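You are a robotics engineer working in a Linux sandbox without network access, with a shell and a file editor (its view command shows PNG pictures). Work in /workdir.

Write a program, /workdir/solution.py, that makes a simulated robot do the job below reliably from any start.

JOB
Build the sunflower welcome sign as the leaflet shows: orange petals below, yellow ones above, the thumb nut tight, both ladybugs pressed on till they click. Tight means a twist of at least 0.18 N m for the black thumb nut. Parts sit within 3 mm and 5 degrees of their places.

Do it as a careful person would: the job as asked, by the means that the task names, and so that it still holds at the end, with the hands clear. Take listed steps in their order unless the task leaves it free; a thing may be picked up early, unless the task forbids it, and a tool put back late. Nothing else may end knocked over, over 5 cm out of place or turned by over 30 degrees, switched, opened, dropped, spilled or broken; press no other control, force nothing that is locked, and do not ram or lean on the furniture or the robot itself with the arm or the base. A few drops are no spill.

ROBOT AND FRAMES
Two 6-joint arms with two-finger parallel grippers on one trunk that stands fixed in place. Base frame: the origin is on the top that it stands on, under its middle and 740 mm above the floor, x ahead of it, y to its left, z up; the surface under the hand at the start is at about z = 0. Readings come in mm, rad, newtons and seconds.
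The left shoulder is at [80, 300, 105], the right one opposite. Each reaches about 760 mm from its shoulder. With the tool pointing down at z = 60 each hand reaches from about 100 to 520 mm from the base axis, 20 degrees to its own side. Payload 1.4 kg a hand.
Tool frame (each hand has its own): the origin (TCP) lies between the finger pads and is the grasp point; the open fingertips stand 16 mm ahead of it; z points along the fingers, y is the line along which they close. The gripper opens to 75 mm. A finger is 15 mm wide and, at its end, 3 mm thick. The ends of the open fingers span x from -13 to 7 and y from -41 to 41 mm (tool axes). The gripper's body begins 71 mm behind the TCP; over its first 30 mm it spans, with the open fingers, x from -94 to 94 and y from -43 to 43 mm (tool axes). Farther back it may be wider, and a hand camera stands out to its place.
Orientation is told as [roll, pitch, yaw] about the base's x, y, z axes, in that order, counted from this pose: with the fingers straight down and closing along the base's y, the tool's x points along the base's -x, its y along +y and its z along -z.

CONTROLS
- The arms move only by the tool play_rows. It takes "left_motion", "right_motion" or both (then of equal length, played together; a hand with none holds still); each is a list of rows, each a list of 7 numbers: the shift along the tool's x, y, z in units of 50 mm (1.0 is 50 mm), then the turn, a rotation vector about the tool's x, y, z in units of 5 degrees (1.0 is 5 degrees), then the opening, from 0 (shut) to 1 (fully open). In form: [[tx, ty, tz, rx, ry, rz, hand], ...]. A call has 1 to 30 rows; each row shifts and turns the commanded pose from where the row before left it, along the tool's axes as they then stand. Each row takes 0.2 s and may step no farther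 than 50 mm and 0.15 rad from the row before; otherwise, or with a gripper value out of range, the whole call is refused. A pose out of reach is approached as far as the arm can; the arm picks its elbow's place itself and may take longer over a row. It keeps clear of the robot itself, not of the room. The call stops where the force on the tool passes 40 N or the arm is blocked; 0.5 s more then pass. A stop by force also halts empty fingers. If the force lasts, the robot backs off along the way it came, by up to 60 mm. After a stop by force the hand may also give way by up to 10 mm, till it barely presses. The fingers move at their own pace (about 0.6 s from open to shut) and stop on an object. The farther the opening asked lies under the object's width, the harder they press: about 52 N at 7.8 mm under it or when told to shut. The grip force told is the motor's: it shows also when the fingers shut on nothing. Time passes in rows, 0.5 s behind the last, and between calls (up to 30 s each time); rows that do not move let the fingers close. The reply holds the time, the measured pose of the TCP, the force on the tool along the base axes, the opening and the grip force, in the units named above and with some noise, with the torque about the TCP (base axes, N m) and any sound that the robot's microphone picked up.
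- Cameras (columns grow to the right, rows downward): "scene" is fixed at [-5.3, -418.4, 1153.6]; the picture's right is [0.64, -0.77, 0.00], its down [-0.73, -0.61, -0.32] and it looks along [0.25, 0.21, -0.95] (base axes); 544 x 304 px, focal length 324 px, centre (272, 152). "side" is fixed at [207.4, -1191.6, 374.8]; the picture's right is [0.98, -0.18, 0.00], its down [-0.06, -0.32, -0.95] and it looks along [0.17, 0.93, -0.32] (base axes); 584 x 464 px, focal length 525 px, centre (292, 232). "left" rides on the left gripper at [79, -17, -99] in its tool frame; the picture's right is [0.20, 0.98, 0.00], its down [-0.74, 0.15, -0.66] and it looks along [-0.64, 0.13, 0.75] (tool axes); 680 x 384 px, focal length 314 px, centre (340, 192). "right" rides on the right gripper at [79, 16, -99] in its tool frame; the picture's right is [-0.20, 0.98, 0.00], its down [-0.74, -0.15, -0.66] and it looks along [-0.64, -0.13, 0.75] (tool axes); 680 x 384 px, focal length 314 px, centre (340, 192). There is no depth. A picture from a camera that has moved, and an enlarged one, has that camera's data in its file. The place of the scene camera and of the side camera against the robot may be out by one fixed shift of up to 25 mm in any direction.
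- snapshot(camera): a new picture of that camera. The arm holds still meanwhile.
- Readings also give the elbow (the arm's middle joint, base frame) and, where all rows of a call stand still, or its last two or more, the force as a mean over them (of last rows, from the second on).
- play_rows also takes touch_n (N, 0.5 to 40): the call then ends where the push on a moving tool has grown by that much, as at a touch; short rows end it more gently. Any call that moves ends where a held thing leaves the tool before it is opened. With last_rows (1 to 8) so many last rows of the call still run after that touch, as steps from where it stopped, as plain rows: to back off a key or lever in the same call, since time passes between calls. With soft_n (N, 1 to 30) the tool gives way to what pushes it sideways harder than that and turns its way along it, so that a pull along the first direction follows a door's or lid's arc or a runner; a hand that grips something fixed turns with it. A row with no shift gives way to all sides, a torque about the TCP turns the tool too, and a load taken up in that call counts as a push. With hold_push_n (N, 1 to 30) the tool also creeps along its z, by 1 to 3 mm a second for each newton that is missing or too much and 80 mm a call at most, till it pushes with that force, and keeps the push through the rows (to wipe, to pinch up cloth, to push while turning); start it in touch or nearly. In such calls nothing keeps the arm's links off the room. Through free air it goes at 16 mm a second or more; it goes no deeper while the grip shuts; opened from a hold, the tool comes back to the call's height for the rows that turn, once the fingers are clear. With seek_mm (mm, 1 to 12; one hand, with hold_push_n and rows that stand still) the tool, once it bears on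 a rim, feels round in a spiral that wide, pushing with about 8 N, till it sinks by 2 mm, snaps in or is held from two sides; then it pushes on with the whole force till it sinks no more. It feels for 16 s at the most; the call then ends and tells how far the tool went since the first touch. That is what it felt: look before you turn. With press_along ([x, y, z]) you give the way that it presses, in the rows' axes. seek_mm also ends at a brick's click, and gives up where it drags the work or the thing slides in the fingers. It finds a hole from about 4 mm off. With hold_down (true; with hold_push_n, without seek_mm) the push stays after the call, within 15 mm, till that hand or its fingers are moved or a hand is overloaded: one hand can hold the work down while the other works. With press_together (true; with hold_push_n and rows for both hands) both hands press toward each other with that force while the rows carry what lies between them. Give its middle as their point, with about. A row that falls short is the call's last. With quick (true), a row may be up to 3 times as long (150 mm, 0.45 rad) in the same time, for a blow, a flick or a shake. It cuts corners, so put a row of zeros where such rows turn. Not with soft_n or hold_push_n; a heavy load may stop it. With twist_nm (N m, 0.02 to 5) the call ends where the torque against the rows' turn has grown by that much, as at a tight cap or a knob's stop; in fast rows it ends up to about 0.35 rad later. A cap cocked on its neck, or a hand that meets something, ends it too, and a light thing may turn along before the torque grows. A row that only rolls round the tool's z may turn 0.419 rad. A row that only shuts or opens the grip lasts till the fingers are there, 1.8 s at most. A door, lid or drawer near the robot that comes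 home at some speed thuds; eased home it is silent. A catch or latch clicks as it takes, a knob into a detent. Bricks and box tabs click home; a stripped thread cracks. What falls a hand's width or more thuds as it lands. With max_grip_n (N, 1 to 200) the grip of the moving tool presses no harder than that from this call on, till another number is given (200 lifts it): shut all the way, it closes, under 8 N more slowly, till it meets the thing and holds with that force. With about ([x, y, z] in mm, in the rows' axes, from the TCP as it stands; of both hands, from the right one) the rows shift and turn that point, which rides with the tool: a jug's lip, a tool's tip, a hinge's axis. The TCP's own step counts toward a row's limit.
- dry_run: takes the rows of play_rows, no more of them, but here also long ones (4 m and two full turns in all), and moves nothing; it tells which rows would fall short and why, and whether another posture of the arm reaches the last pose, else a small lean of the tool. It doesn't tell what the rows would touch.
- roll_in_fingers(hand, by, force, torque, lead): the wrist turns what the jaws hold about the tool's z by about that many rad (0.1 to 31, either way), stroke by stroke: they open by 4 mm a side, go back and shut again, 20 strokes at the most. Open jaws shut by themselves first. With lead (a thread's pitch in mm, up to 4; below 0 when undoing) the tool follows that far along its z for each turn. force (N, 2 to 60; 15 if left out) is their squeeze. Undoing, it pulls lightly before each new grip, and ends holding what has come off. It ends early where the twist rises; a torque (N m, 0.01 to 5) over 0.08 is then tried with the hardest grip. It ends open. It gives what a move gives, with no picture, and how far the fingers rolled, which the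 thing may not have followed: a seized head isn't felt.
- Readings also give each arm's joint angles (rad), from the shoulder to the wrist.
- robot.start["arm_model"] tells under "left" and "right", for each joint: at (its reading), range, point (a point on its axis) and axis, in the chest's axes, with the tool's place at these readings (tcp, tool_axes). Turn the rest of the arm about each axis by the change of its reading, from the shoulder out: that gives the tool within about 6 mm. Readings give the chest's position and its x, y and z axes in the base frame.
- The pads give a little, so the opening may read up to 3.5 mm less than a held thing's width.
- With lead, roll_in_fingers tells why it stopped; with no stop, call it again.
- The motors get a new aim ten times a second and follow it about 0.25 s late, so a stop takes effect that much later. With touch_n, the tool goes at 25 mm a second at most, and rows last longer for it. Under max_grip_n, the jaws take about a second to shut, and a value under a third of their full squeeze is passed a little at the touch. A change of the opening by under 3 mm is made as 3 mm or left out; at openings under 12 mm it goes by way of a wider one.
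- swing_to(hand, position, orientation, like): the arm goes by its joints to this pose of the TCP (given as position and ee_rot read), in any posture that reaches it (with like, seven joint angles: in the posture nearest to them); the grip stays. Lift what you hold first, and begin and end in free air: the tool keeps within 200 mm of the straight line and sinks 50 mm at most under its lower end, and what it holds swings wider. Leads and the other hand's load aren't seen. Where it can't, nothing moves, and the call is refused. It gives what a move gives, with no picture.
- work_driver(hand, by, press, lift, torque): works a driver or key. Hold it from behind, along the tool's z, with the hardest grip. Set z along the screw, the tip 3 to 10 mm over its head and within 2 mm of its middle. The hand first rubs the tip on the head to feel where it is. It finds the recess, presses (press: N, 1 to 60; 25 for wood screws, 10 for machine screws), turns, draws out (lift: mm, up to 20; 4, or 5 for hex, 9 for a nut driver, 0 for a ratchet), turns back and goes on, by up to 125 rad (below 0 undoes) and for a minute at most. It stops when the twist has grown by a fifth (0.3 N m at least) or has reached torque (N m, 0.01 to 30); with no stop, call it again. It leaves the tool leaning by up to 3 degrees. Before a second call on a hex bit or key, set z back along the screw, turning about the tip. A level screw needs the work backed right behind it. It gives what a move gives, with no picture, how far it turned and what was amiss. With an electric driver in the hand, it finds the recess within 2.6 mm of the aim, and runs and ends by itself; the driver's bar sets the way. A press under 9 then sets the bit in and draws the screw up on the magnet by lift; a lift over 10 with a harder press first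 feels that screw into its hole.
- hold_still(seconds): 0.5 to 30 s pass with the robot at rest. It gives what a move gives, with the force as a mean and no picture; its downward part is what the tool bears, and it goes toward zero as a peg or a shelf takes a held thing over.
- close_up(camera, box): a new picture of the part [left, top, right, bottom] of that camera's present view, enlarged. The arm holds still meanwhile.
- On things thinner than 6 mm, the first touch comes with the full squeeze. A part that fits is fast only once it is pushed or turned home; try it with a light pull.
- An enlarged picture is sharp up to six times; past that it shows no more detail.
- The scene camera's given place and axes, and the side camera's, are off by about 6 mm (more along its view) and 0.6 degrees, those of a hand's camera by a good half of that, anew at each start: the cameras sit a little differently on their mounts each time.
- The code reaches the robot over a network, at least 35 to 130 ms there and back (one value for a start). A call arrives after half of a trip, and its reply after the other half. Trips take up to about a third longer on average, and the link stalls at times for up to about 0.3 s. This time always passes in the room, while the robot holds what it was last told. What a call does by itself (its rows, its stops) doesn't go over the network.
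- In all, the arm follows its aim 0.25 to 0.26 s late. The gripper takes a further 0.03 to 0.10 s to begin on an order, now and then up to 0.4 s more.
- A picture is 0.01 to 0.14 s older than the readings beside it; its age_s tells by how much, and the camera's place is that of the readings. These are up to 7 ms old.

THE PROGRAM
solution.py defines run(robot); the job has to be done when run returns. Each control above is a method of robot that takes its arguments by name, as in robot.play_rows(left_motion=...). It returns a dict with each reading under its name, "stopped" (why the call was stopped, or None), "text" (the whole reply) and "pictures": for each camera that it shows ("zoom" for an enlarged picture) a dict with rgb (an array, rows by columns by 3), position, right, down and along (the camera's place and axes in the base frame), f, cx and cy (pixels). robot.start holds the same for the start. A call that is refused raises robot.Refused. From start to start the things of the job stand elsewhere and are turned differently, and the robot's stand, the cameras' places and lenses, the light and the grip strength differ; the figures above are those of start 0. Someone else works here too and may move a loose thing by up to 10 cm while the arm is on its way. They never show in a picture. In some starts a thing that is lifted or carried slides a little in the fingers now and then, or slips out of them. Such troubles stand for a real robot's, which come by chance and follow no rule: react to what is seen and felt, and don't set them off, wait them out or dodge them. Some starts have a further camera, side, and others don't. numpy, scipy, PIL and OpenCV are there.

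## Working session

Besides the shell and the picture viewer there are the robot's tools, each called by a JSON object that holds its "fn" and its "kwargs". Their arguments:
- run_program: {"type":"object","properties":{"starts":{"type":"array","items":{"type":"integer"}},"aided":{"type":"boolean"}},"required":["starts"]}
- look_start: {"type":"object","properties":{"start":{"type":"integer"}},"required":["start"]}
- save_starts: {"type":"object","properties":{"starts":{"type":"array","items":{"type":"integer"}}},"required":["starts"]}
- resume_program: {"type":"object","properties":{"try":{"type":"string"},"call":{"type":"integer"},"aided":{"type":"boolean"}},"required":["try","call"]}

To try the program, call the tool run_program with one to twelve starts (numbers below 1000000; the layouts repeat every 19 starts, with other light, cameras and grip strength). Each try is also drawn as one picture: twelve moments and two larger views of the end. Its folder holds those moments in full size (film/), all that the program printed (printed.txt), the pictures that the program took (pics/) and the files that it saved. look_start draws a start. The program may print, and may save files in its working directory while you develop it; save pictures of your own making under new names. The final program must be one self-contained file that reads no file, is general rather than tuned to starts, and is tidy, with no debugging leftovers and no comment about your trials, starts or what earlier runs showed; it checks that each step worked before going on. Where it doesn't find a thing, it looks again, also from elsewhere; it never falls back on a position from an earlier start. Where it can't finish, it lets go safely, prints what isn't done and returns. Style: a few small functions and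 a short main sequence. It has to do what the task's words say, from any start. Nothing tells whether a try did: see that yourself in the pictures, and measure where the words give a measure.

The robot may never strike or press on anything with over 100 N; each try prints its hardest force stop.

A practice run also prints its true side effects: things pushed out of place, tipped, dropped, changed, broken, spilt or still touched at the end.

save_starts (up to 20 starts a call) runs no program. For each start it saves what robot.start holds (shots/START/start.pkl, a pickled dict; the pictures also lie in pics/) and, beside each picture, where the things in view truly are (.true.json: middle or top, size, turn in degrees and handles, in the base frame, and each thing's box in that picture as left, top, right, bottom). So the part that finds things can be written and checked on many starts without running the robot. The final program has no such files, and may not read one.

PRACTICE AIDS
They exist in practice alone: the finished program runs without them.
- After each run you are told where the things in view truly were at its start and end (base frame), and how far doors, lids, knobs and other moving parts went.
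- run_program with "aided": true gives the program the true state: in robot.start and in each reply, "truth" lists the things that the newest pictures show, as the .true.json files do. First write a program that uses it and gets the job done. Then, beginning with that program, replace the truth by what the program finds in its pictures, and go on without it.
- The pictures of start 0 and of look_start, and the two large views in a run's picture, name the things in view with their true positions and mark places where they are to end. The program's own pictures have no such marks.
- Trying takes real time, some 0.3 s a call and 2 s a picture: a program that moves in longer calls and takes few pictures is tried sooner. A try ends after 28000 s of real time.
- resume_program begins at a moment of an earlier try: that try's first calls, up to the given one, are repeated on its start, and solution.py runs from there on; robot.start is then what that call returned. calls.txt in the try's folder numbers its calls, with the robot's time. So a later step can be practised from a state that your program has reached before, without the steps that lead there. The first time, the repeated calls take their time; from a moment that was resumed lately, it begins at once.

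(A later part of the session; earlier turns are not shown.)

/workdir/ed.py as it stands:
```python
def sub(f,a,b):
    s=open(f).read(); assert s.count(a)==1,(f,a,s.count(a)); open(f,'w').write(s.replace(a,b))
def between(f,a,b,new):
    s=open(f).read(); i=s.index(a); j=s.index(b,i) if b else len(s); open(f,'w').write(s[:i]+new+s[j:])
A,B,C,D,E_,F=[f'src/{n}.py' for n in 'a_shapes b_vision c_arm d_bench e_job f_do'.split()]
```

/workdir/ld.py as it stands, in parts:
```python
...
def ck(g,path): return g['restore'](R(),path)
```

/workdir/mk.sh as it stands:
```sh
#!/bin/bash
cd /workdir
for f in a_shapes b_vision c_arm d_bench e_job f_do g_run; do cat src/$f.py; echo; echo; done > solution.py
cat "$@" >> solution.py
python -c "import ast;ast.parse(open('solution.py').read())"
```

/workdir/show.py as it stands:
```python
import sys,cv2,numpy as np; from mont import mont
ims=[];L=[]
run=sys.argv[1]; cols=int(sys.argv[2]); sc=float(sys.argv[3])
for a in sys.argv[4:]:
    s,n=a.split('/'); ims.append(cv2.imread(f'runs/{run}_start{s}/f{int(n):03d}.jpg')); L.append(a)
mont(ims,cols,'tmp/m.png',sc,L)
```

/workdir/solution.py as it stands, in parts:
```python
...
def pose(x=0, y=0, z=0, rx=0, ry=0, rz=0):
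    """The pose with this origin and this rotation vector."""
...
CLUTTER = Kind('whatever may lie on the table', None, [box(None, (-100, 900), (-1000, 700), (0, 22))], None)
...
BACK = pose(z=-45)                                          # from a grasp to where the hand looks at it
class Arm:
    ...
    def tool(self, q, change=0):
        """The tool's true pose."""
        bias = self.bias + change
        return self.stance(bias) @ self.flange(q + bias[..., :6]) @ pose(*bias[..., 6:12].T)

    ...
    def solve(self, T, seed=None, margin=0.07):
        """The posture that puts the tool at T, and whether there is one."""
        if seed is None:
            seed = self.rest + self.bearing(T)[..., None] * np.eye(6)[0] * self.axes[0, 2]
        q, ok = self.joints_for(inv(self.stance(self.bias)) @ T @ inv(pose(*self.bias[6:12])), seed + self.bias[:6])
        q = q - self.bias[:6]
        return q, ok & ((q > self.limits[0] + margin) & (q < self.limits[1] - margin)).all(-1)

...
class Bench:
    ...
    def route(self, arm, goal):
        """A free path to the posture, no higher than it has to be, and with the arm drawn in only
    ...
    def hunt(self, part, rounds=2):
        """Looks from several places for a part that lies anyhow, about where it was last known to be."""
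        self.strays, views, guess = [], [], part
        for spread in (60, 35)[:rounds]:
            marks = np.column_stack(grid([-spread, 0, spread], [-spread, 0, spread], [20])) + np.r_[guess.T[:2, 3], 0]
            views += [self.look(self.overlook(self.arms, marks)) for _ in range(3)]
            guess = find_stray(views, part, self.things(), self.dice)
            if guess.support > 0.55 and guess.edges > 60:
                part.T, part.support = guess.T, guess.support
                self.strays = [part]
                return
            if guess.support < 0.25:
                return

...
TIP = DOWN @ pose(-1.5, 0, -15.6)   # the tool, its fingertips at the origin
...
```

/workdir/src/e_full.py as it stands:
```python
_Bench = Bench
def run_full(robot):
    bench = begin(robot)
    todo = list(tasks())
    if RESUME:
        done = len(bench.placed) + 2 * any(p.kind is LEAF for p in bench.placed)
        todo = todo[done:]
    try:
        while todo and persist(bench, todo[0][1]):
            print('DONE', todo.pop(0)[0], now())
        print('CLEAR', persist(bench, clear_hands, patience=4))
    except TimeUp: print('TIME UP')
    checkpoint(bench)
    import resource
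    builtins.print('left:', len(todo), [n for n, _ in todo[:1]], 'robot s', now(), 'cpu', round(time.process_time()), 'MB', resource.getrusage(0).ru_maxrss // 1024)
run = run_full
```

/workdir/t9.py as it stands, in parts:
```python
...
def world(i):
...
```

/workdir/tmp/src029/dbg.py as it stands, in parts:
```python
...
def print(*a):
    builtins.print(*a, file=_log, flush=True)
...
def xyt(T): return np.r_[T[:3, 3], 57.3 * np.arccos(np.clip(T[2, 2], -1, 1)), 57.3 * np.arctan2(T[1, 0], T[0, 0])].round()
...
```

```bash
cd /workdir; python - <<'E'
from ed import *
sub(D,"guess.support > 0.55 and guess.edges > 60:","guess.support > 0.55 and guess.edges > 5 * part.kind.solids[0].radius:")
E
./mk.sh src/dbg.py src/e_full.py; cat > t37.py <<'E'
from ds import *
import time
np.set_printoptions(precision=2,suppress=True,linewidth=200)
g=world('solution.py'); b=ck(g,'runs/029_start1/ck232.pkl'); globals().update({k:g[k] for k in 'pose xyt Thing CLUTTER TIP BACK inv apart'.split()})
arm=b.arms[0]
goal=arm.solve(pose(259,54,0,rz=np.radians(-159))@inv(arm.grip)@BACK)[0]
t=time.time(); p=b.route(arm,goal); print(time.time()-t,len(p))
for q in p[::3]: print(xyt(arm.tool(q)@inv(TIP)),end=' ')
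print(len(b.route(arm,arm.command)), len(b.route(arm,arm.command+[0,-.03,0,0,0,0])))
E
OMP_NUM_THREADS=1 python t37.py; cp solution.py tmp/sol030.py
```

```text
0.3972055912017822 48
[ 611. -657.   54.   47.  -41.] [ 571. -633.   65.   40.  -40.] [ 502. -592.   82.   29.  -39.] [ 423. -544.   98.   19.  -38.] [ 338. -493.  112.   11.  -38.] [ 279. -458.  120.    8.  -37.] [ 306. -408.  119.    2.  -19.] [ 324. -354.  119.    5.   -0.] [ 332. -297.  120.   11.   18.] [ 330. -239.  121.   17.   36.] [ 317. -181.  123.   24.   54.] [ 293. -125.  127.   30.   71.] [258. -73. 132.  37.  88.] [213. -27. 139.  43. 106.] [245.   2. 100.  44. 112.] [272.  28.  65.  45. 119.] 6 6
```

{"fn": "run_program", "kwargs": {"starts": [0,1,2,3,4,5,6,7,8,9,10,13]}}

```text
start 0: the program ran to its end; ended at 2625 s after 963 calls; force stops 0; side effects: sign bug1 is still touched; picture: runs/030_start0/film.png
truly, at the start (base frame, mm): blue sign board middle [312.0, -262.0, 39.0], turned 2.0 degrees; orange petal middle [258.0, 19.0, 6.0], turned 0.0 degrees; orange petal middle [258.0, 82.0, 6.0], turned 1.0 degrees; orange petal middle [323.0, 195.0, 6.0], turned 144.0 degrees; orange petal middle [188.0, -70.0, 6.0], turned -1.0 degrees; orange petal middle [516.0, 3.0, 6.0], turned -141.0 degrees; orange petal middle [445.0, 115.0, 6.0], turned 34.0 degrees; star plate middle [469.0, -490.0, 8.0], turned -100.0 degrees; yellow petal middle [329.0, 340.0, 6.0], turned 11.0 degrees; yellow petal middle [194.0, 260.0, 6.0], turned 157.0 degrees; yellow petal middle [382.0, 10.0, 6.0], turned 23.0 degrees; yellow petal middle [479.0, 233.0, 6.0], turned -154.0 degrees; yellow petal middle [493.0, 315.0, 6.0], turned 6.0 degrees; yellow petal middle [651.0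, 183.0, 6.0], turned -28.0 degrees; brown seed disc middle [290.0, -636.0, 11.0], turned -89.0 degrees; green wooden leaf middle [37.0, -456.0, 6.0], turned -6.0 degrees
truly, at the end (base frame, mm): blue sign board middle [313.0, -262.0, 39.0], turned 2.0 degrees; orange petal middle [289.0, -202.0, 22.0], turned 62.0 degrees; orange petal middle [327.0, -262.0, 22.0], turned 2.0 degrees; orange petal middle [220.0, -205.0, 22.0], turned 122.0 degrees; orange petal middle [294.0, -324.0, 22.0], turned -58.0 degrees; orange petal middle [187.0, -267.0, 22.0], turned -178.0 degrees; orange petal middle [224.0, -326.0, 22.0], turned -118.0 degrees; star plate middle [257.0, -264.0, 35.0], turned 121.0 degrees; yellow petal middle [313.0, -296.0, 38.0], turned -29.0 degrees; yellow petal middle [200.0, -232.0, 38.0], turned 148.0 degrees; yellow petal middle [256.0, -199.0, 38.0], turned 91.0 degrees; yellow petal middle [313.0, -231.0, 38.0], turned 31.0 degrees; yellow petal middle [259.0, -330.0, 38.0], turned -87.0 degrees; yellow petal middle [201.0, -298.0, 38.0], turned -149.0 degrees; brown seed disc middle [257.0, -264.0, 55.0], turned 61.0 degrees; green wooden leaf middle [424.0, -328.0, 22.0], turned -15.0 degrees
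left: 1 ['ladybug 2'] robot s 2625.3 cpu 261 MB 492

start 1: the program ran to its end; ended at 1437 s after 758 calls; force stops 0; side effects: sign yellow5 is still touched; picture: runs/030_start1/film.png
truly, at the start (base frame, mm): blue sign board middle [269.0, -313.0, 39.0], turned -92.0 degrees; orange petal middle [170.0, -75.0, 6.0], turned 7.0 degrees; orange petal middle [292.0, 90.0, 6.0], turned 107.0 degrees; orange petal middle [314.0, -87.0, 6.0], turned 6.0 degrees; orange petal middle [331.0, -14.0, 6.0], turned 10.0 degrees; orange petal middle [438.0, -275.0, 6.0], turned 96.0 degrees; orange petal middle [479.0, -121.0, 6.0], turned 62.0 degrees; star plate middle [608.0, -662.0, 8.0], turned 10.0 degrees; yellow petal middle [137.0, 82.0, 6.0], turned 130.0 degrees; yellow petal middle [531.0, -16.0, 6.0], turned 179.0 degrees; yellow petal middle [183.0, 194.0, 6.0], turned -101.0 degrees; yellow petal middle [393.0, 80.0, 6.0], turned -78.0 degrees; yellow petal middle [291.0, 209.0, 6.0], turned 174.0 degrees; yellow petal middle [540.0, 76.0, 6.0], turned 25.0 degrees; brown seed disc middle [222.0, -588.0, 11.0], turned 2.0 degrees; green wooden leaf middle [4.0, -702.0, 6.0], turned 161.0 degrees
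truly, at the end (base frame, mm): blue sign board middle [269.0, -313.0, 39.0], turned -92.0 degrees; orange petal middle [269.0, -327.0, 22.0], turned -92.0 degrees; orange petal middle [212.0, -220.0, 22.0], turned 148.0 degrees; orange petal middle [274.0, -187.0, 22.0], turned 88.0 degrees; orange petal middle [333.0, -224.0, 22.0], turned 28.0 degrees; orange petal middle [331.0, -294.0, 22.0], turned -32.0 degrees; orange petal middle [209.0, -290.0, 22.0], turned -152.0 degrees; star plate middle [271.0, -257.0, 35.0], turned -33.0 degrees; yellow petal middle [242.0, -199.0, 39.0], turned 118.0 degrees; yellow petal middle [531.0, -16.0, 6.0], turned 179.0 degrees; yellow petal middle [336.0, -260.0, 39.0], turned -3.0 degrees; yellow petal middle [307.0, -202.0, 39.0], turned 56.0 degrees; yellow petal middle [300.0, -315.0, 39.0], turned -64.0 degrees; yellow petal middle [186.0, 543.0, 123.0], turned 64.0 degrees; brown seed disc middle [222.0, -588.0, 11.0], turned 2.0 degrees; green wooden leaf middle [4.0, -702.0, 6.0], turned 161.0 degrees
left: 10 ['yellow petal 5'] robot s 1436.1 cpu 210 MB 322

start 2: the program ran to its end; ended at 2660 s after 983 calls; force stops 0; side effects: none; picture: runs/030_start2/film.png
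truly, at the start (base frame, mm): blue sign board middle [330.0, -320.0, 39.0], turned -90.0 degrees; orange petal middle [507.0, -186.0, 6.0], turned -90.0 degrees; orange petal middle [384.0, -88.0, 6.0], turned 176.0 degrees; orange petal middle [198.0, -49.0, 6.0], turned -84.0 degrees; orange petal middle [408.0, -2.0, 6.0], turned 5.0 degrees; orange petal middle [517.0, -350.0, 6.0], turned -114.0 degrees; orange petal middle [591.0, 17.0, 6.0], turned -102.0 degrees; star plate middle [326.0, -594.0, 8.0], turned -90.0 degrees; yellow petal middle [242.0, 67.0, 6.0], turned -10.0 degrees; yellow petal middle [146.0, 191.0, 6.0], turned 20.0 degrees; yellow petal middle [378.0, 63.0, 6.0], turned 0.0 degrees; yellow petal middle [401.0, 228.0, 6.0], turned -136.0 degrees; yellow petal middle [333.0, 139.0, 6.0], turned -2.0 degrees; yellow petal middle [547.0, 193.0, 6.0], turned 81.0 degrees; brown seed disc middle [120.0, -555.0, 11.0], turned 89.0 degrees; green wooden leaf middle [114.0, -721.0, 6.0], turned -106.0 degrees
truly, at the end (base frame, mm): blue sign board middle [330.0, -320.0, 39.0], turned -90.0 degrees; orange petal middle [391.0, -299.0, 22.0], turned -30.0 degrees; orange petal middle [270.0, -229.0, 21.0], turned 150.0 degrees; orange petal middle [269.0, -298.0, 21.0], turned -150.0 degrees; orange petal middle [330.0, -334.0, 22.0], turned -90.0 degrees; orange petal middle [331.0, -194.0, 22.0], turned 90.0 degrees; orange petal middle [391.0, -229.0, 22.0], turned 30.0 degrees; star plate middle [330.0, -264.0, 35.0], turned -29.0 degrees; yellow petal middle [266.0, -265.0, 38.0], turned -180.0 degrees; yellow petal middle [362.0, -207.0, 38.0], turned 62.0 degrees; yellow petal middle [297.0, -209.0, 38.0], turned 120.0 degrees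; yellow petal middle [364.0, -320.0, 38.0], turned -59.0 degrees; yellow petal middle [299.0, -321.0, 38.0], turned -119.0 degrees; yellow petal middle [396.0, -262.0, 38.0], turned 2.0 degrees; brown seed disc middle [331.0, -264.0, 55.0], turned 177.0 degrees; green wooden leaf middle [260.0, -429.0, 22.0], turned -108.0 degrees
left: 0 [] robot s 2660.2 cpu 260 MB 269

start 3: the program ran to its end; ended at 2621 s after 947 calls; force stops 0; side effects: none; picture: runs/030_start3/film.png
truly, at the start (base frame, mm): blue sign board middle [330.0, -120.0, 39.0], turned -90.0 degrees; orange petal middle [380.0, 119.0, 6.0], turned -4.0 degrees; orange petal middle [111.0, -68.0, 6.0], turned 83.0 degrees; orange petal middle [529.0, -148.0, 6.0], turned -60.0 degrees; orange petal middle [361.0, 200.0, 6.0], turned 12.0 degrees; orange petal middle [615.0, 263.0, 6.0], turned 109.0 degrees; orange petal middle [497.0, 129.0, 6.0], turned 17.0 degrees; star plate middle [419.0, -410.0, 8.0], turned -118.0 degrees; yellow petal middle [81.0, 118.0, 6.0], turned 159.0 degrees; yellow petal middle [353.0, 305.0, 6.0], turned -117.0 degrees; yellow petal middle [215.0, 259.0, 6.0], turned -26.0 degrees; yellow petal middle [231.0, 370.0, 6.0], turned -152.0 degrees; yellow petal middle [330.0, 459.0, 6.0], turned -69.0 degrees; yellow petal middle [481.0, 298.0, 6.0], turned 106.0 degrees; brown seed disc middle [218.0, -390.0, 11.0], turned 2.0 degrees; green wooden leaf middle [102.0, -459.0, 6.0], turned 72.0 degrees
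truly, at the end (base frame, mm): blue sign board middle [331.0, -118.0, 39.0], turned -90.0 degrees; orange petal middle [392.0, -97.0, 22.0], turned -31.0 degrees; orange petal middle [270.0, -27.0, 22.0], turned 150.0 degrees; orange petal middle [331.0, -132.0, 21.0], turned -91.0 degrees; orange petal middle [271.0, -96.0, 21.0], turned -150.0 degrees; orange petal middle [331.0, 8.0, 21.0], turned 90.0 degrees; orange petal middle [391.0, -26.0, 22.0], turned 31.0 degrees; star plate middle [331.0, -62.0, 35.0], turned -88.0 degrees; yellow petal middle [300.0, -119.0, 38.0], turned -119.0 degrees; yellow petal middle [297.0, -7.0, 38.0], turned 122.0 degrees; yellow petal middle [397.0, -60.0, 38.0], turned 2.0 degrees; yellow petal middle [365.0, -117.0, 38.0], turned -60.0 degrees; yellow petal middle [266.0, -63.0, 38.0], turned -179.0 degrees; yellow petal middle [362.0, -5.0, 38.0], turned 61.0 degrees; brown seed disc middle [332.0, -61.0, 55.0], turned 150.0 degrees; green wooden leaf middle [261.0, -228.0, 22.0], turned -109.0 degrees
left: 2 ['ladybug 1'] robot s 2621.2 cpu 284 MB 505

start 4: the program ran to its end; ended at 2298 s after 1086 calls; force stops 0; side effects: none; picture: runs/030_start4/film.png
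truly, at the start (base frame, mm): blue sign board middle [313.0, -313.0, 39.0], turned -90.0 degrees; orange petal middle [134.0, -31.0, 6.0], turned 56.0 degrees; orange petal middle [255.0, -69.0, 6.0], turned -44.0 degrees; orange petal middle [405.0, -87.0, 6.0], turned -5.0 degrees; orange petal middle [370.0, -4.0, 6.0], turned 2.0 degrees; orange petal middle [488.0, -211.0, 6.0], turned -97.0 degrees; orange petal middle [450.0, 98.0, 6.0], turned 152.0 degrees; star plate middle [458.0, -625.0, 8.0], turned -88.0 degrees; yellow petal middle [87.0, 158.0, 6.0], turned -30.0 degrees; yellow petal middle [308.0, 81.0, 6.0], turned -3.0 degrees; yellow petal middle [464.0, 231.0, 6.0], turned 154.0 degrees; yellow petal middle [355.0, 267.0, 6.0], turned 31.0 degrees; yellow petal middle [571.0, 45.0, 6.0], turned 179.0 degrees; yellow petal middle [596.0, 162.0, 6.0], turned -54.0 degrees; brown seed disc middle [272.0, -597.0, 11.0], turned -88.0 degrees; green wooden leaf middle [383.0, -798.0, 6.0], turned -5.0 degrees
truly, at the end (base frame, mm): blue sign board middle [313.0, -313.0, 39.0], turned -90.0 degrees; orange petal middle [313.0, -327.0, 21.0], turned -89.0 degrees; orange petal middle [252.0, -222.0, 21.0], turned 151.0 degrees; orange petal middle [311.0, -187.0, 21.0], turned 91.0 degrees; orange petal middle [373.0, -221.0, 22.0], turned 30.0 degrees; orange petal middle [373.0, -292.0, 22.0], turned -30.0 degrees; orange petal middle [252.0, -292.0, 21.0], turned -150.0 degrees; star plate middle [312.0, -257.0, 35.0], turned -27.0 degrees; yellow petal middle [282.0, -315.0, 38.0], turned -117.0 degrees; yellow petal middle [277.0, -202.0, 38.0], turned 121.0 degrees; yellow petal middle [342.0, -200.0, 38.0], turned 62.0 degrees; yellow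 petal middle [347.0, -312.0, 38.0], turned -58.0 degrees; yellow petal middle [247.0, -260.0, 38.0], turned -178.0 degrees; yellow petal middle [376.0, -254.0, 38.0], turned 4.0 degrees; brown seed disc middle [313.0, -256.0, 55.0], turned -28.0 degrees; green wooden leaf middle [384.0, -422.0, 22.0], turned -70.0 degrees
left: 2 ['ladybug 1'] robot s 2296.8 cpu 222 MB 256

start 5: the program ran to its end; ended at 2510 s after 1144 calls; force stops 0; side effects: none; picture: runs/030_start5/film.png
truly, at the start (base frame, mm): blue sign board middle [298.0, -323.0, 39.0], turned -87.0 degrees; orange petal middle [115.0, 32.0, 6.0], turned -137.0 degrees; orange petal middle [285.0, -11.0, 6.0], turned 4.0 degrees; orange petal middle [431.0, -90.0, 6.0], turned -12.0 degrees; orange petal middle [605.0, 34.0, 6.0], turned 119.0 degrees; orange petal middle [520.0, -246.0, 6.0], turned -137.0 degrees; orange petal middle [473.0, -7.0, 6.0], turned -12.0 degrees; star plate middle [409.0, -596.0, 8.0], turned -89.0 degrees; yellow petal middle [418.0, 267.0, 6.0], turned 177.0 degrees; yellow petal middle [264.0, 121.0, 6.0], turned -169.0 degrees; yellow petal middle [378.0, 63.0, 6.0], turned 0.0 degrees; yellow petal middle [135.0, 202.0, 6.0], turned 100.0 degrees; yellow petal middle [501.0, 152.0, 6.0], turned 58.0 degrees; yellow petal middle [399.0, 169.0, 6.0], turned -173.0 degrees; brown seed disc middle [172.0, -594.0, 11.0], turned -78.0 degrees; green wooden leaf middle [415.0, -793.0, 6.0], turned 179.0 degrees
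truly, at the end (base frame, mm): blue sign board middle [298.0, -323.0, 39.0], turned -87.0 degrees; orange petal middle [353.0, -229.0, 22.0], turned 33.0 degrees; orange petal middle [299.0, -337.0, 21.0], turned -87.0 degrees; orange petal middle [291.0, -197.0, 22.0], turned 93.0 degrees; orange petal middle [236.0, -306.0, 21.0], turned -147.0 degrees; orange petal middle [232.0, -236.0, 21.0], turned 153.0 degrees; orange petal middle [358.0, -299.0, 21.0], turned -27.0 degrees; star plate middle [295.0, -267.0, 35.0], turned -24.0 degrees; yellow petal middle [257.0, -214.0, 38.0], turned 125.0 degrees; yellow petal middle [267.0, -326.0, 38.0], turned -116.0 degrees; yellow petal middle [321.0, -208.0, 38.0], turned 65.0 degrees; yellow petal middle [230.0, -273.0, 38.0], turned -174.0 degrees; yellow petal middle [360.0, -261.0, 38.0], turned 6.0 degrees; yellow petal middle [333.0, -320.0, 38.0], turned -54.0 degrees; brown seed disc middle [295.0, -268.0, 55.0], turned -24.0 degrees; green wooden leaf middle [234.0, -436.0, 22.0], turned -105.0 degrees
left: 1 ['ladybug 2'] robot s 2508.6 cpu 245 MB 252

start 6: the program ran to its end; ended at 2486 s after 918 calls; force stops 2, the hardest at 40 N; side effects: none; picture: runs/030_start6/film.png
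truly, at the start (base frame, mm): blue sign board middle [288.0, -210.0, 39.0], turned -90.0 degrees; orange petal middle [253.0, 25.0, 6.0], turned -4.0 degrees; orange petal middle [260.0, 89.0, 6.0], turned 0.0 degrees; orange petal middle [369.0, 12.0, 6.0], turned -5.0 degrees; orange petal middle [382.0, 96.0, 6.0], turned -25.0 degrees; orange petal middle [516.0, 38.0, 6.0], turned 38.0 degrees; orange petal middle [506.0, -72.0, 6.0], turned 173.0 degrees; star plate middle [436.0, -514.0, 8.0], turned -94.0 degrees; yellow petal middle [130.0, 114.0, 6.0], turned -18.0 degrees; yellow petal middle [253.0, 315.0, 6.0], turned 153.0 degrees; yellow petal middle [404.0, 182.0, 6.0], turned 170.0 degrees; yellow petal middle [404.0, 280.0, 6.0], turned -162.0 degrees; yellow petal middle [506.0, 149.0, 6.0], turned -75.0 degrees; yellow petal middle [624.0, 274.0, 6.0], turned -43.0 degrees; brown seed disc middle [273.0, -506.0, 11.0], turned -88.0 degrees; green wooden leaf middle [133.0, -504.0, 6.0], turned 78.0 degrees
truly, at the end (base frame, mm): blue sign board middle [287.0, -210.0, 39.0], turned -90.0 degrees; orange petal middle [287.0, -224.0, 22.0], turned -89.0 degrees; orange petal middle [227.0, -119.0, 22.0], turned 150.0 degrees; orange petal middle [348.0, -189.0, 22.0], turned -30.0 degrees; orange petal middle [227.0, -189.0, 22.0], turned -150.0 degrees; orange petal middle [287.0, -85.0, 21.0], turned 90.0 degrees; orange petal middle [347.0, -119.0, 22.0], turned 31.0 degrees; star plate middle [287.0, -154.0, 35.0], turned 152.0 degrees; yellow petal middle [321.0, -209.0, 38.0], turned -57.0 degrees; yellow petal middle [255.0, -211.0, 38.0], turned -118.0 degrees; yellow petal middle [317.0, -97.0, 38.0], turned 62.0 degrees; yellow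 petal middle [252.0, -99.0, 38.0], turned 122.0 degrees; yellow petal middle [352.0, -152.0, 38.0], turned 2.0 degrees; yellow petal middle [222.0, -156.0, 38.0], turned -178.0 degrees; brown seed disc middle [288.0, -155.0, 55.0], turned 31.0 degrees; green wooden leaf middle [357.0, -320.0, 22.0], turned -71.0 degrees
left: 0 [] robot s 2485.9 cpu 288 MB 260

start 7: the program ran to its end; ended at 1114 s after 404 calls; force stops 0; side effects: none; picture: runs/030_start7/film.png
truly, at the start (base frame, mm): blue sign board middle [328.0, -218.0, 39.0], turned -92.0 degrees; orange petal middle [135.0, -213.0, 6.0], turned -81.0 degrees; orange petal middle [344.0, 36.0, 6.0], turned 1.0 degrees; orange petal middle [387.0, 124.0, 6.0], turned 31.0 degrees; orange petal middle [264.0, 302.0, 6.0], turned -127.0 degrees; orange petal middle [517.0, -192.0, 6.0], turned 65.0 degrees; orange petal middle [221.0, 77.0, 6.0], turned -96.0 degrees; star plate middle [357.0, -548.0, 8.0], turned -91.0 degrees; yellow petal middle [514.0, 344.0, 6.0], turned 65.0 degrees; yellow petal middle [273.0, 189.0, 6.0], turned -109.0 degrees; yellow petal middle [425.0, 376.0, 6.0], turned 91.0 degrees; yellow petal middle [508.0, 182.0, 6.0], turned -121.0 degrees; yellow petal middle [661.0, 66.0, 6.0], turned -28.0 degrees; yellow petal middle [356.0, 238.0, 6.0], turned -99.0 degrees; brown seed disc middle [182.0, -502.0, 11.0], turned -38.0 degrees; green wooden leaf middle [43.0, -554.0, 6.0], turned 98.0 degrees
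truly, at the end (base frame, mm): blue sign board middle [328.0, -218.0, 39.0], turned -92.0 degrees; orange petal middle [257.0, 47.0, 6.0], turned -55.0 degrees; orange petal middle [390.0, -199.0, 22.0], turned -32.0 degrees; orange petal middle [391.0, -129.0, 22.0], turned 28.0 degrees; orange petal middle [328.0, -232.0, 22.0], turned -92.0 degrees; orange petal middle [332.0, -92.0, 22.0], turned 88.0 degrees; orange petal middle [269.0, -195.0, 22.0], turned -152.0 degrees; star plate middle [357.0, -548.0, 8.0], turned -91.0 degrees; yellow petal middle [514.0, 344.0, 6.0], turned 65.0 degrees; yellow petal middle [273.0, 189.0, 6.0], turned -109.0 degrees; yellow petal middle [425.0, 376.0, 6.0], turned 91.0 degrees; yellow petal middle [508.0, 182.0, 6.0], turned -121.0 degrees; yellow petal middle [661.0, 66.0, 6.0], turned -28.0 degrees; yellow petal middle [356.0, 238.0, 6.0], turned -99.0 degrees; brown seed disc middle [182.0, -502.0, 11.0], turned -38.0 degrees; green wooden leaf middle [43.0, -554.0, 6.0], turned 98.0 degrees
left: 16 ['orange petal 6'] robot s 1114.1 cpu 235 MB 252

start 8: the program ran to its end; ended at 1290 s after 649 calls; force stops 0; side effects: none; picture: runs/030_start8/film.png
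truly, at the start (base frame, mm): blue sign board middle [298.0, -326.0, 39.0], turned -89.0 degrees; orange petal middle [100.0, -91.0, 6.0], turned -69.0 degrees; orange petal middle [190.0, 232.0, 6.0], turned -50.0 degrees; orange petal middle [394.0, -85.0, 6.0], turned -28.0 degrees; orange petal middle [492.0, 178.0, 6.0], turned -43.0 degrees; orange petal middle [260.0, -72.0, 6.0], turned -38.0 degrees; orange petal middle [378.0, 266.0, 6.0], turned -75.0 degrees; star plate middle [359.0, -623.0, 8.0], turned -61.0 degrees; yellow petal middle [139.0, 19.0, 6.0], turned 20.0 degrees; yellow petal middle [185.0, 113.0, 6.0], turned -22.0 degrees; yellow petal middle [308.0, 38.0, 6.0], turned -30.0 degrees; yellow petal middle [505.0, -52.0, 6.0], turned -89.0 degrees; yellow petal middle [444.0, 57.0, 6.0], turned -7.0 degrees; yellow petal middle [715.0, 13.0, 6.0], turned 58.0 degrees; brown seed disc middle [80.0, -546.0, 11.0], turned -138.0 degrees; green wooden leaf middle [208.0, -811.0, 6.0], turned 96.0 degrees
truly, at the end (base frame, mm): blue sign board middle [298.0, -326.0, 39.0], turned -89.0 degrees; orange petal middle [97.0, -95.0, 6.0], turned -69.0 degrees; orange petal middle [356.0, -233.0, 22.0], turned 31.0 degrees; orange petal middle [295.0, -200.0, 22.0], turned 91.0 degrees; orange petal middle [103.0, -81.0, 17.0], turned 15.0 degrees; orange petal middle [298.0, -340.0, 22.0], turned -89.0 degrees; orange petal middle [358.0, -303.0, 22.0], turned -28.0 degrees; star plate middle [359.0, -623.0, 8.0], turned -61.0 degrees; yellow petal middle [139.0, 19.0, 6.0], turned 20.0 degrees; yellow petal middle [185.0, 113.0, 6.0], turned -22.0 degrees; yellow petal middle [308.0, 38.0, 6.0], turned -30.0 degrees; yellow petal middle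 [505.0, -52.0, 6.0], turned -89.0 degrees; yellow petal middle [444.0, 57.0, 6.0], turned -7.0 degrees; yellow petal middle [715.0, 13.0, 6.0], turned 58.0 degrees; brown seed disc middle [80.0, -546.0, 11.0], turned -138.0 degrees; green wooden leaf middle [208.0, -811.0, 6.0], turned 96.0 degrees
left: 17 ['orange petal 5'] robot s 1289.8 cpu 305 MB 409

start 9: the program ran to its end; ended at 2542 s after 1203 calls; force stops 1, the hardest at 40 N; side effects: none; picture: runs/030_start9/film.png
truly, at the start (base frame, mm): blue sign board middle [338.0, -228.0, 39.0], turned -88.0 degrees; orange petal middle [247.0, 323.0, 6.0], turned 71.0 degrees; orange petal middle [265.0, 66.0, 6.0], turned -12.0 degrees; orange petal middle [377.0, 0.0, 6.0], turned -1.0 degrees; orange petal middle [378.0, 89.0, 6.0], turned 0.0 degrees; orange petal middle [580.0, 214.0, 6.0], turned 0.0 degrees; orange petal middle [502.0, -71.0, 6.0], turned -91.0 degrees; star plate middle [411.0, -521.0, 8.0], turned -89.0 degrees; yellow petal middle [151.0, 14.0, 6.0], turned 71.0 degrees; yellow petal middle [121.0, 152.0, 6.0], turned -147.0 degrees; yellow petal middle [237.0, 168.0, 6.0], turned 153.0 degrees; yellow petal middle [376.0, 342.0, 6.0], turned -53.0 degrees; yellow petal middle [465.0, 212.0, 6.0], turned -177.0 degrees; yellow petal middle [501.0, 64.0, 6.0], turned 107.0 degrees; brown seed disc middle [231.0, -485.0, 11.0], turned -91.0 degrees; green wooden leaf middle [79.0, -605.0, 6.0], turned -163.0 degrees
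truly, at the end (base frame, mm): blue sign board middle [337.0, -228.0, 39.0], turned -88.0 degrees; orange petal middle [396.0, -205.0, 22.0], turned -28.0 degrees; orange petal middle [275.0, -209.0, 22.0], turned -148.0 degrees; orange petal middle [337.0, -242.0, 22.0], turned -88.0 degrees; orange petal middle [332.0, -101.0, 22.0], turned 93.0 degrees; orange petal middle [394.0, -134.0, 22.0], turned 32.0 degrees; orange petal middle [273.0, -139.0, 22.0], turned 153.0 degrees; star plate middle [335.0, -171.0, 35.0], turned -28.0 degrees; yellow petal middle [301.0, -115.0, 38.0], turned 121.0 degrees; yellow petal middle [400.0, -170.0, 38.0], turned 2.0 degrees; yellow petal middle [269.0, -173.0, 38.0], turned -178.0 degrees; yellow petal middle [303.0, -229.0, 38.0], turned -118.0 degrees; yellow petal middle [369.0, -227.0, 38.0], turned -58.0 degrees; yellow petal middle [365.0, -114.0, 38.0], turned 61.0 degrees; brown seed disc middle [334.0, -172.0, 55.0], turned 121.0 degrees; green wooden leaf middle [272.0, -341.0, 22.0], turned -106.0 degrees
left: 2 ['ladybug 1'] robot s 2541.5 cpu 265 MB 495

start 10: the program ran to its end; ended at 2495 s after 930 calls; force stops 0; side effects: none; picture: runs/030_start10/film.png
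truly, at the start (base frame, mm): blue sign board middle [330.0, -320.0, 39.0], turned -90.0 degrees; orange petal middle [235.0, -95.0, 6.0], turned 1.0 degrees; orange petal middle [149.0, -7.0, 6.0], turned 180.0 degrees; orange petal middle [346.0, -93.0, 6.0], turned 12.0 degrees; orange petal middle [385.0, -7.0, 6.0], turned -16.0 degrees; orange petal middle [510.0, -72.0, 6.0], turned -12.0 degrees; orange petal middle [473.0, 41.0, 6.0], turned 90.0 degrees; star plate middle [501.0, -607.0, 8.0], turned -89.0 degrees; yellow petal middle [204.0, 135.0, 6.0], turned -62.0 degrees; yellow petal middle [274.0, 232.0, 6.0], turned -175.0 degrees; yellow petal middle [466.0, 233.0, 6.0], turned 54.0 degrees; yellow petal middle [393.0, 114.0, 6.0], turned -122.0 degrees; yellow petal middle [518.0, -244.0, 6.0], turned 146.0 degrees; yellow petal middle [640.0, 158.0, 6.0], turned -55.0 degrees; brown seed disc middle [61.0, -497.0, 11.0], turned -82.0 degrees; green wooden leaf middle [574.0, -743.0, 6.0], turned -129.0 degrees
truly, at the end (base frame, mm): blue sign board middle [328.0, -321.0, 39.0], turned -90.0 degrees; orange petal middle [328.0, -335.0, 22.0], turned -90.0 degrees; orange petal middle [267.0, -299.0, 22.0], turned -150.0 degrees; orange petal middle [327.0, -194.0, 22.0], turned 91.0 degrees; orange petal middle [388.0, -300.0, 22.0], turned -30.0 degrees; orange petal middle [388.0, -229.0, 22.0], turned 30.0 degrees; orange petal middle [267.0, -230.0, 22.0], turned 150.0 degrees; star plate middle [327.0, -264.0, 35.0], turned -30.0 degrees; yellow petal middle [296.0, -208.0, 38.0], turned 119.0 degrees; yellow petal middle [263.0, -264.0, 38.0], turned 179.0 degrees; yellow petal middle [360.0, -209.0, 38.0], turned 59.0 degrees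; yellow petal middle [359.0, -320.0, 38.0], turned -59.0 degrees; yellow petal middle [295.0, -321.0, 38.0], turned -119.0 degrees; yellow petal middle [392.0, -265.0, 38.0], turned -1.0 degrees; brown seed disc middle [328.0, -265.0, 55.0], turned 67.0 degrees; green wooden leaf middle [398.0, -430.0, 22.0], turned -71.0 degrees
left: 0 [] robot s 2494.9 cpu 249 MB 258

start 13: the program ran to its end; ended at 2455 s after 1166 calls; force stops 0; side effects: sign bug0 is still touched; picture: runs/030_start13/film.png
truly, at the start (base frame, mm): blue sign board middle [293.0, -237.0, 39.0], turned -92.0 degrees; orange petal middle [121.0, 107.0, 6.0], turned -75.0 degrees; orange petal middle [241.0, 20.0, 6.0], turned -103.0 degrees; orange petal middle [505.0, -180.0, 6.0], turned 94.0 degrees; orange petal middle [228.0, 130.0, 6.0], turned 9.0 degrees; orange petal middle [499.0, 279.0, 6.0], turned -54.0 degrees; orange petal middle [632.0, 133.0, 6.0], turned -67.0 degrees; star plate middle [292.0, -515.0, 8.0], turned -85.0 degrees; yellow petal middle [327.0, 237.0, 6.0], turned 25.0 degrees; yellow petal middle [219.0, 291.0, 6.0], turned 2.0 degrees; yellow petal middle [23.0, -119.0, 6.0], turned 89.0 degrees; yellow petal middle [487.0, -48.0, 6.0], turned 59.0 degrees; yellow petal middle [351.0, 112.0, 6.0], turned -177.0 degrees; yellow petal middle [465.0, 85.0, 6.0], turned 17.0 degrees; brown seed disc middle [117.0, -534.0, 11.0], turned -93.0 degrees; green wooden leaf middle [455.0, -751.0, 6.0], turned 38.0 degrees
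truly, at the end (base frame, mm): blue sign board middle [293.0, -237.0, 39.0], turned -92.0 degrees; orange petal middle [293.0, -251.0, 22.0], turned -93.0 degrees; orange petal middle [236.0, -144.0, 21.0], turned 148.0 degrees; orange petal middle [234.0, -214.0, 22.0], turned -152.0 degrees; orange petal middle [355.0, -218.0, 22.0], turned -31.0 degrees; orange petal middle [298.0, -112.0, 21.0], turned 88.0 degrees; orange petal middle [358.0, -149.0, 22.0], turned 27.0 degrees; star plate middle [295.0, -181.0, 35.0], turned -28.0 degrees; yellow petal middle [325.0, -124.0, 38.0], turned 62.0 degrees; yellow petal middle [265.0, -239.0, 38.0], turned -117.0 degrees; yellow petal middle [361.0, -178.0, 38.0], turned 3.0 degrees; yellow petal middle [330.0, -236.0, 38.0], turned -59.0 degrees; yellow petal middle [261.0, -126.0, 38.0], turned 122.0 degrees; yellow petal middle [230.0, -184.0, 38.0], turned -178.0 degrees; brown seed disc middle [296.0, -181.0, 55.0], turned -4.0 degrees; green wooden leaf middle [219.0, -343.0, 22.0], turned -110.0 degrees
left: 2 ['ladybug 1'] robot s 2454.4 cpu 264 MB 271
```

```bash
cd /workdir; cat > sm.sh <<'E'
#!/bin/bash
# setbacks per run
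for d in runs/$1_start*; do echo "== $d $(grep -c DONE $d/log.txt) done"; grep -e '^Trying' -e '^TIME' -e '^CLEAR' $d/log.txt | cut -c1-95 | sed 's/Trying again: //' | uniq -c | sed -E 's/ +/ /g' | tr '\n' ';'; echo; done
E
chmod +x sm.sh; ./sm.sh 030
```

```text
== runs/030_start0 20 done
 1 stopped in row 17 (right hand): the held thing left the tool; the commanded pose ; 1 the robot is in its own way; 1 the leaf does not go down; 1 TIME UP;
== runs/030_start1 11 done
 1 the robot is in its own way; 1 the star plate is not where it was; 1 the board is not where it was; 26 the board is not in sight; 1 CLEAR False;
== runs/030_start10 21 done
 1 the orange petal is not where it was; 1 the yellow petal is not where it was; 1 CLEAR True;
== runs/030_start13 19 done
 1 the board is not where it was; 2 the fingers did not get the leaf; 1 the leaf is not where it was; 1 the board is not where it was; 26 the board is not in sight; 1 CLEAR False;
== runs/030_start2 21 done
 1 the orange petal is not where it was; 2 the fingers did not get the orange petal; 1 the robot is in its own way; 1 TIME UP;
== runs/030_start3 19 done
 1 the orange petal does not get right above its place; 2 the thumb nut may not sit right; 1 the ladybug is not where it was; 1 TIME UP;
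== runs/030_start4 19 done
 1 the orange petal is not where it was; 1 the arm fell short; 1 the board is not where it was; 27 the board is not in sight; 1 CLEAR False;
== runs/030_start5 20 done
 1 something lies in the way to the orange petal; 1 the fingers did not get the nut; 1 the board is not where it was; 27 the board is not in sight; 1 CLEAR False;
== runs/030_start6 21 done
 1 the orange petal is not where it was; 1 the yellow petal is not where it was; 1 stopped in row 15 (right hand): the force on the tool passed its limit at 40 N (t; 1 stopped in row 7 (right hand): the force on the tool passed its limit at 40 N (th; 1 CLEAR True;
== runs/030_start7 5 done
 11 the robot is in its own way; 1 the arm fell short; 1 CLEAR True;
== runs/030_start8 4 done
 18 the orange petal is not where it was; 1 CLEAR True;
== runs/030_start9 19 done
 1 the orange petal may not sit right; 1 stopped in row 12 (left hand): the held thing left the tool; the commanded pose i; 1 the yellow petal is not where it was; 1 stopped in row 7 (left hand): the force on the tool passed its limit at 40 N (the; 1 the board is not where it was; 27 the board is not in sight; 1 CLEAR False;
```

View /workdir/runs/030_start2/film.png

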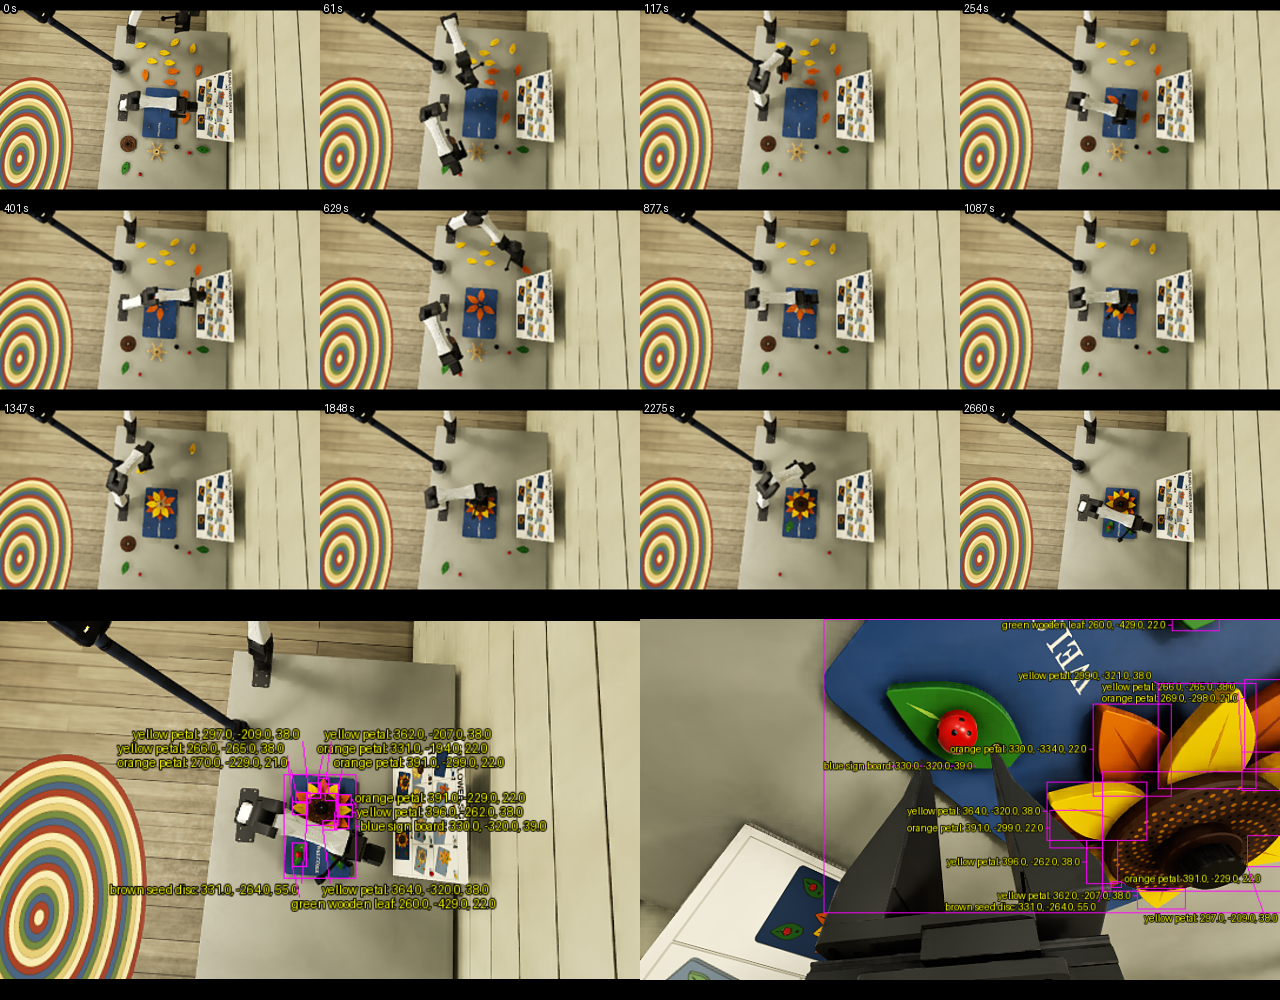

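```bash
cd /workdir; for s in 1 4 5 9 13; do echo "== $s"; grep -B3 'board is not where' runs/030_start$s/log.txt | cut -c1-210; done
```

```text
== 1
   fit90 [0. 0. 0. 0. 0. 0.] [0. 0. 0. 0. 0. 0.] ye0.99/320
  ferry [ 125.  -41.    0.    0. -110.] grip [-2. -0.  3. 23. -0.] 0.99 t 1284.2
   fit91 [-1.1 -1.5 -0.   0.  -0.1  0.3] [ 0.   0.9 -0.  -0.   0.  -0.1] bo0.32/347 or0.88/104 or0.44/129 or0.50/54 st0.10/53 ye1.00/86 ye0.90/28 ye0.93/152 ye0.99/108 ye0.97/320
Trying again: the board is not where it was
== 4
== checkpoint 800
ladybug right cost 1.3 [ 459. -455.   -0.    0.    0.] r 428 grip [   0.    0.    2.    0. -120.] open 34 t 2132.7
   fit139 [ 0.2 -0.7 -0.   0.  -0.1  0. ] [ 0.3  0.2  0.   0.   0.  -0. ] bo0.40/597 or0.82/159 or1.00/7 ye1.00/90 le0.56/279 le0.64/387 la0.71/138
Trying again: the board is not where it was
== 5
== checkpoint 858
ladybug right cost 4.2 [ 543. -429.   -0.    0.    0.] r 500 grip [-0. -1.  3. 16. 90.] open 34 t 2325.3
   fit143 [ 0.5  0.2 -0.1  0.  -0.1 -0.1] [-0.2 -0.  -0.  -0.  -0.  -0. ] bo0.02/327 or0.83/140 or0.58/26 ye1.00/110 le0.00/78 la0.74/143
Trying again: the board is not where it was
== 9
== checkpoint 916
ladybug right cost 1.7 [ 513. -231.   -0.    0.   -0.] r 458 grip [  0.  -0.   2.   0. 120.] open 34 t 2398.2
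   fit161 [ 0.3  0.1  0.5 -0.1  0.1 -0.1] [-0.1 -0.1  0.   0.   0.  -0.1] bo0.29/323 or0.50/92 or0.92/137 or0.85/28 st0.00/13 ye0.90/29 ye0.91/38 ye1.00/199 se0.81/207 th0.39/85 le0.45/163 la0.65/150
Trying again: the board is not where it was
== 13
    width 43.9 grip [ -4.   0.   4.   9. 180.]
== checkpoint 125
   fit28 [ 0.3  0.4  0.6  0.  -0.1  0.1] [ 0.1 -0.   0.   0.   0.   0. ] bo0.35/425 or0.95/184 or0.86/462 th0.21/183
Trying again: the board is not where it was
--
    width 21.0 grip [  -0.   -0.    3.    9. -120.]
== checkpoint 898
   fit155 [ 0.6 -0.2 -0.5 -0.  -0.1  0.1] [ 0.3  0.1 -0.   0.   0.  -0.1] bo0.34/380 le0.50/336 le0.27/73 la0.58/134
Trying again: the board is not where it was
```

```bash
cd /workdir; python show.py 030 3 0.9 1/91 4/139 5/143 9/161 13/28 13/155
```

```text
(no output)
```

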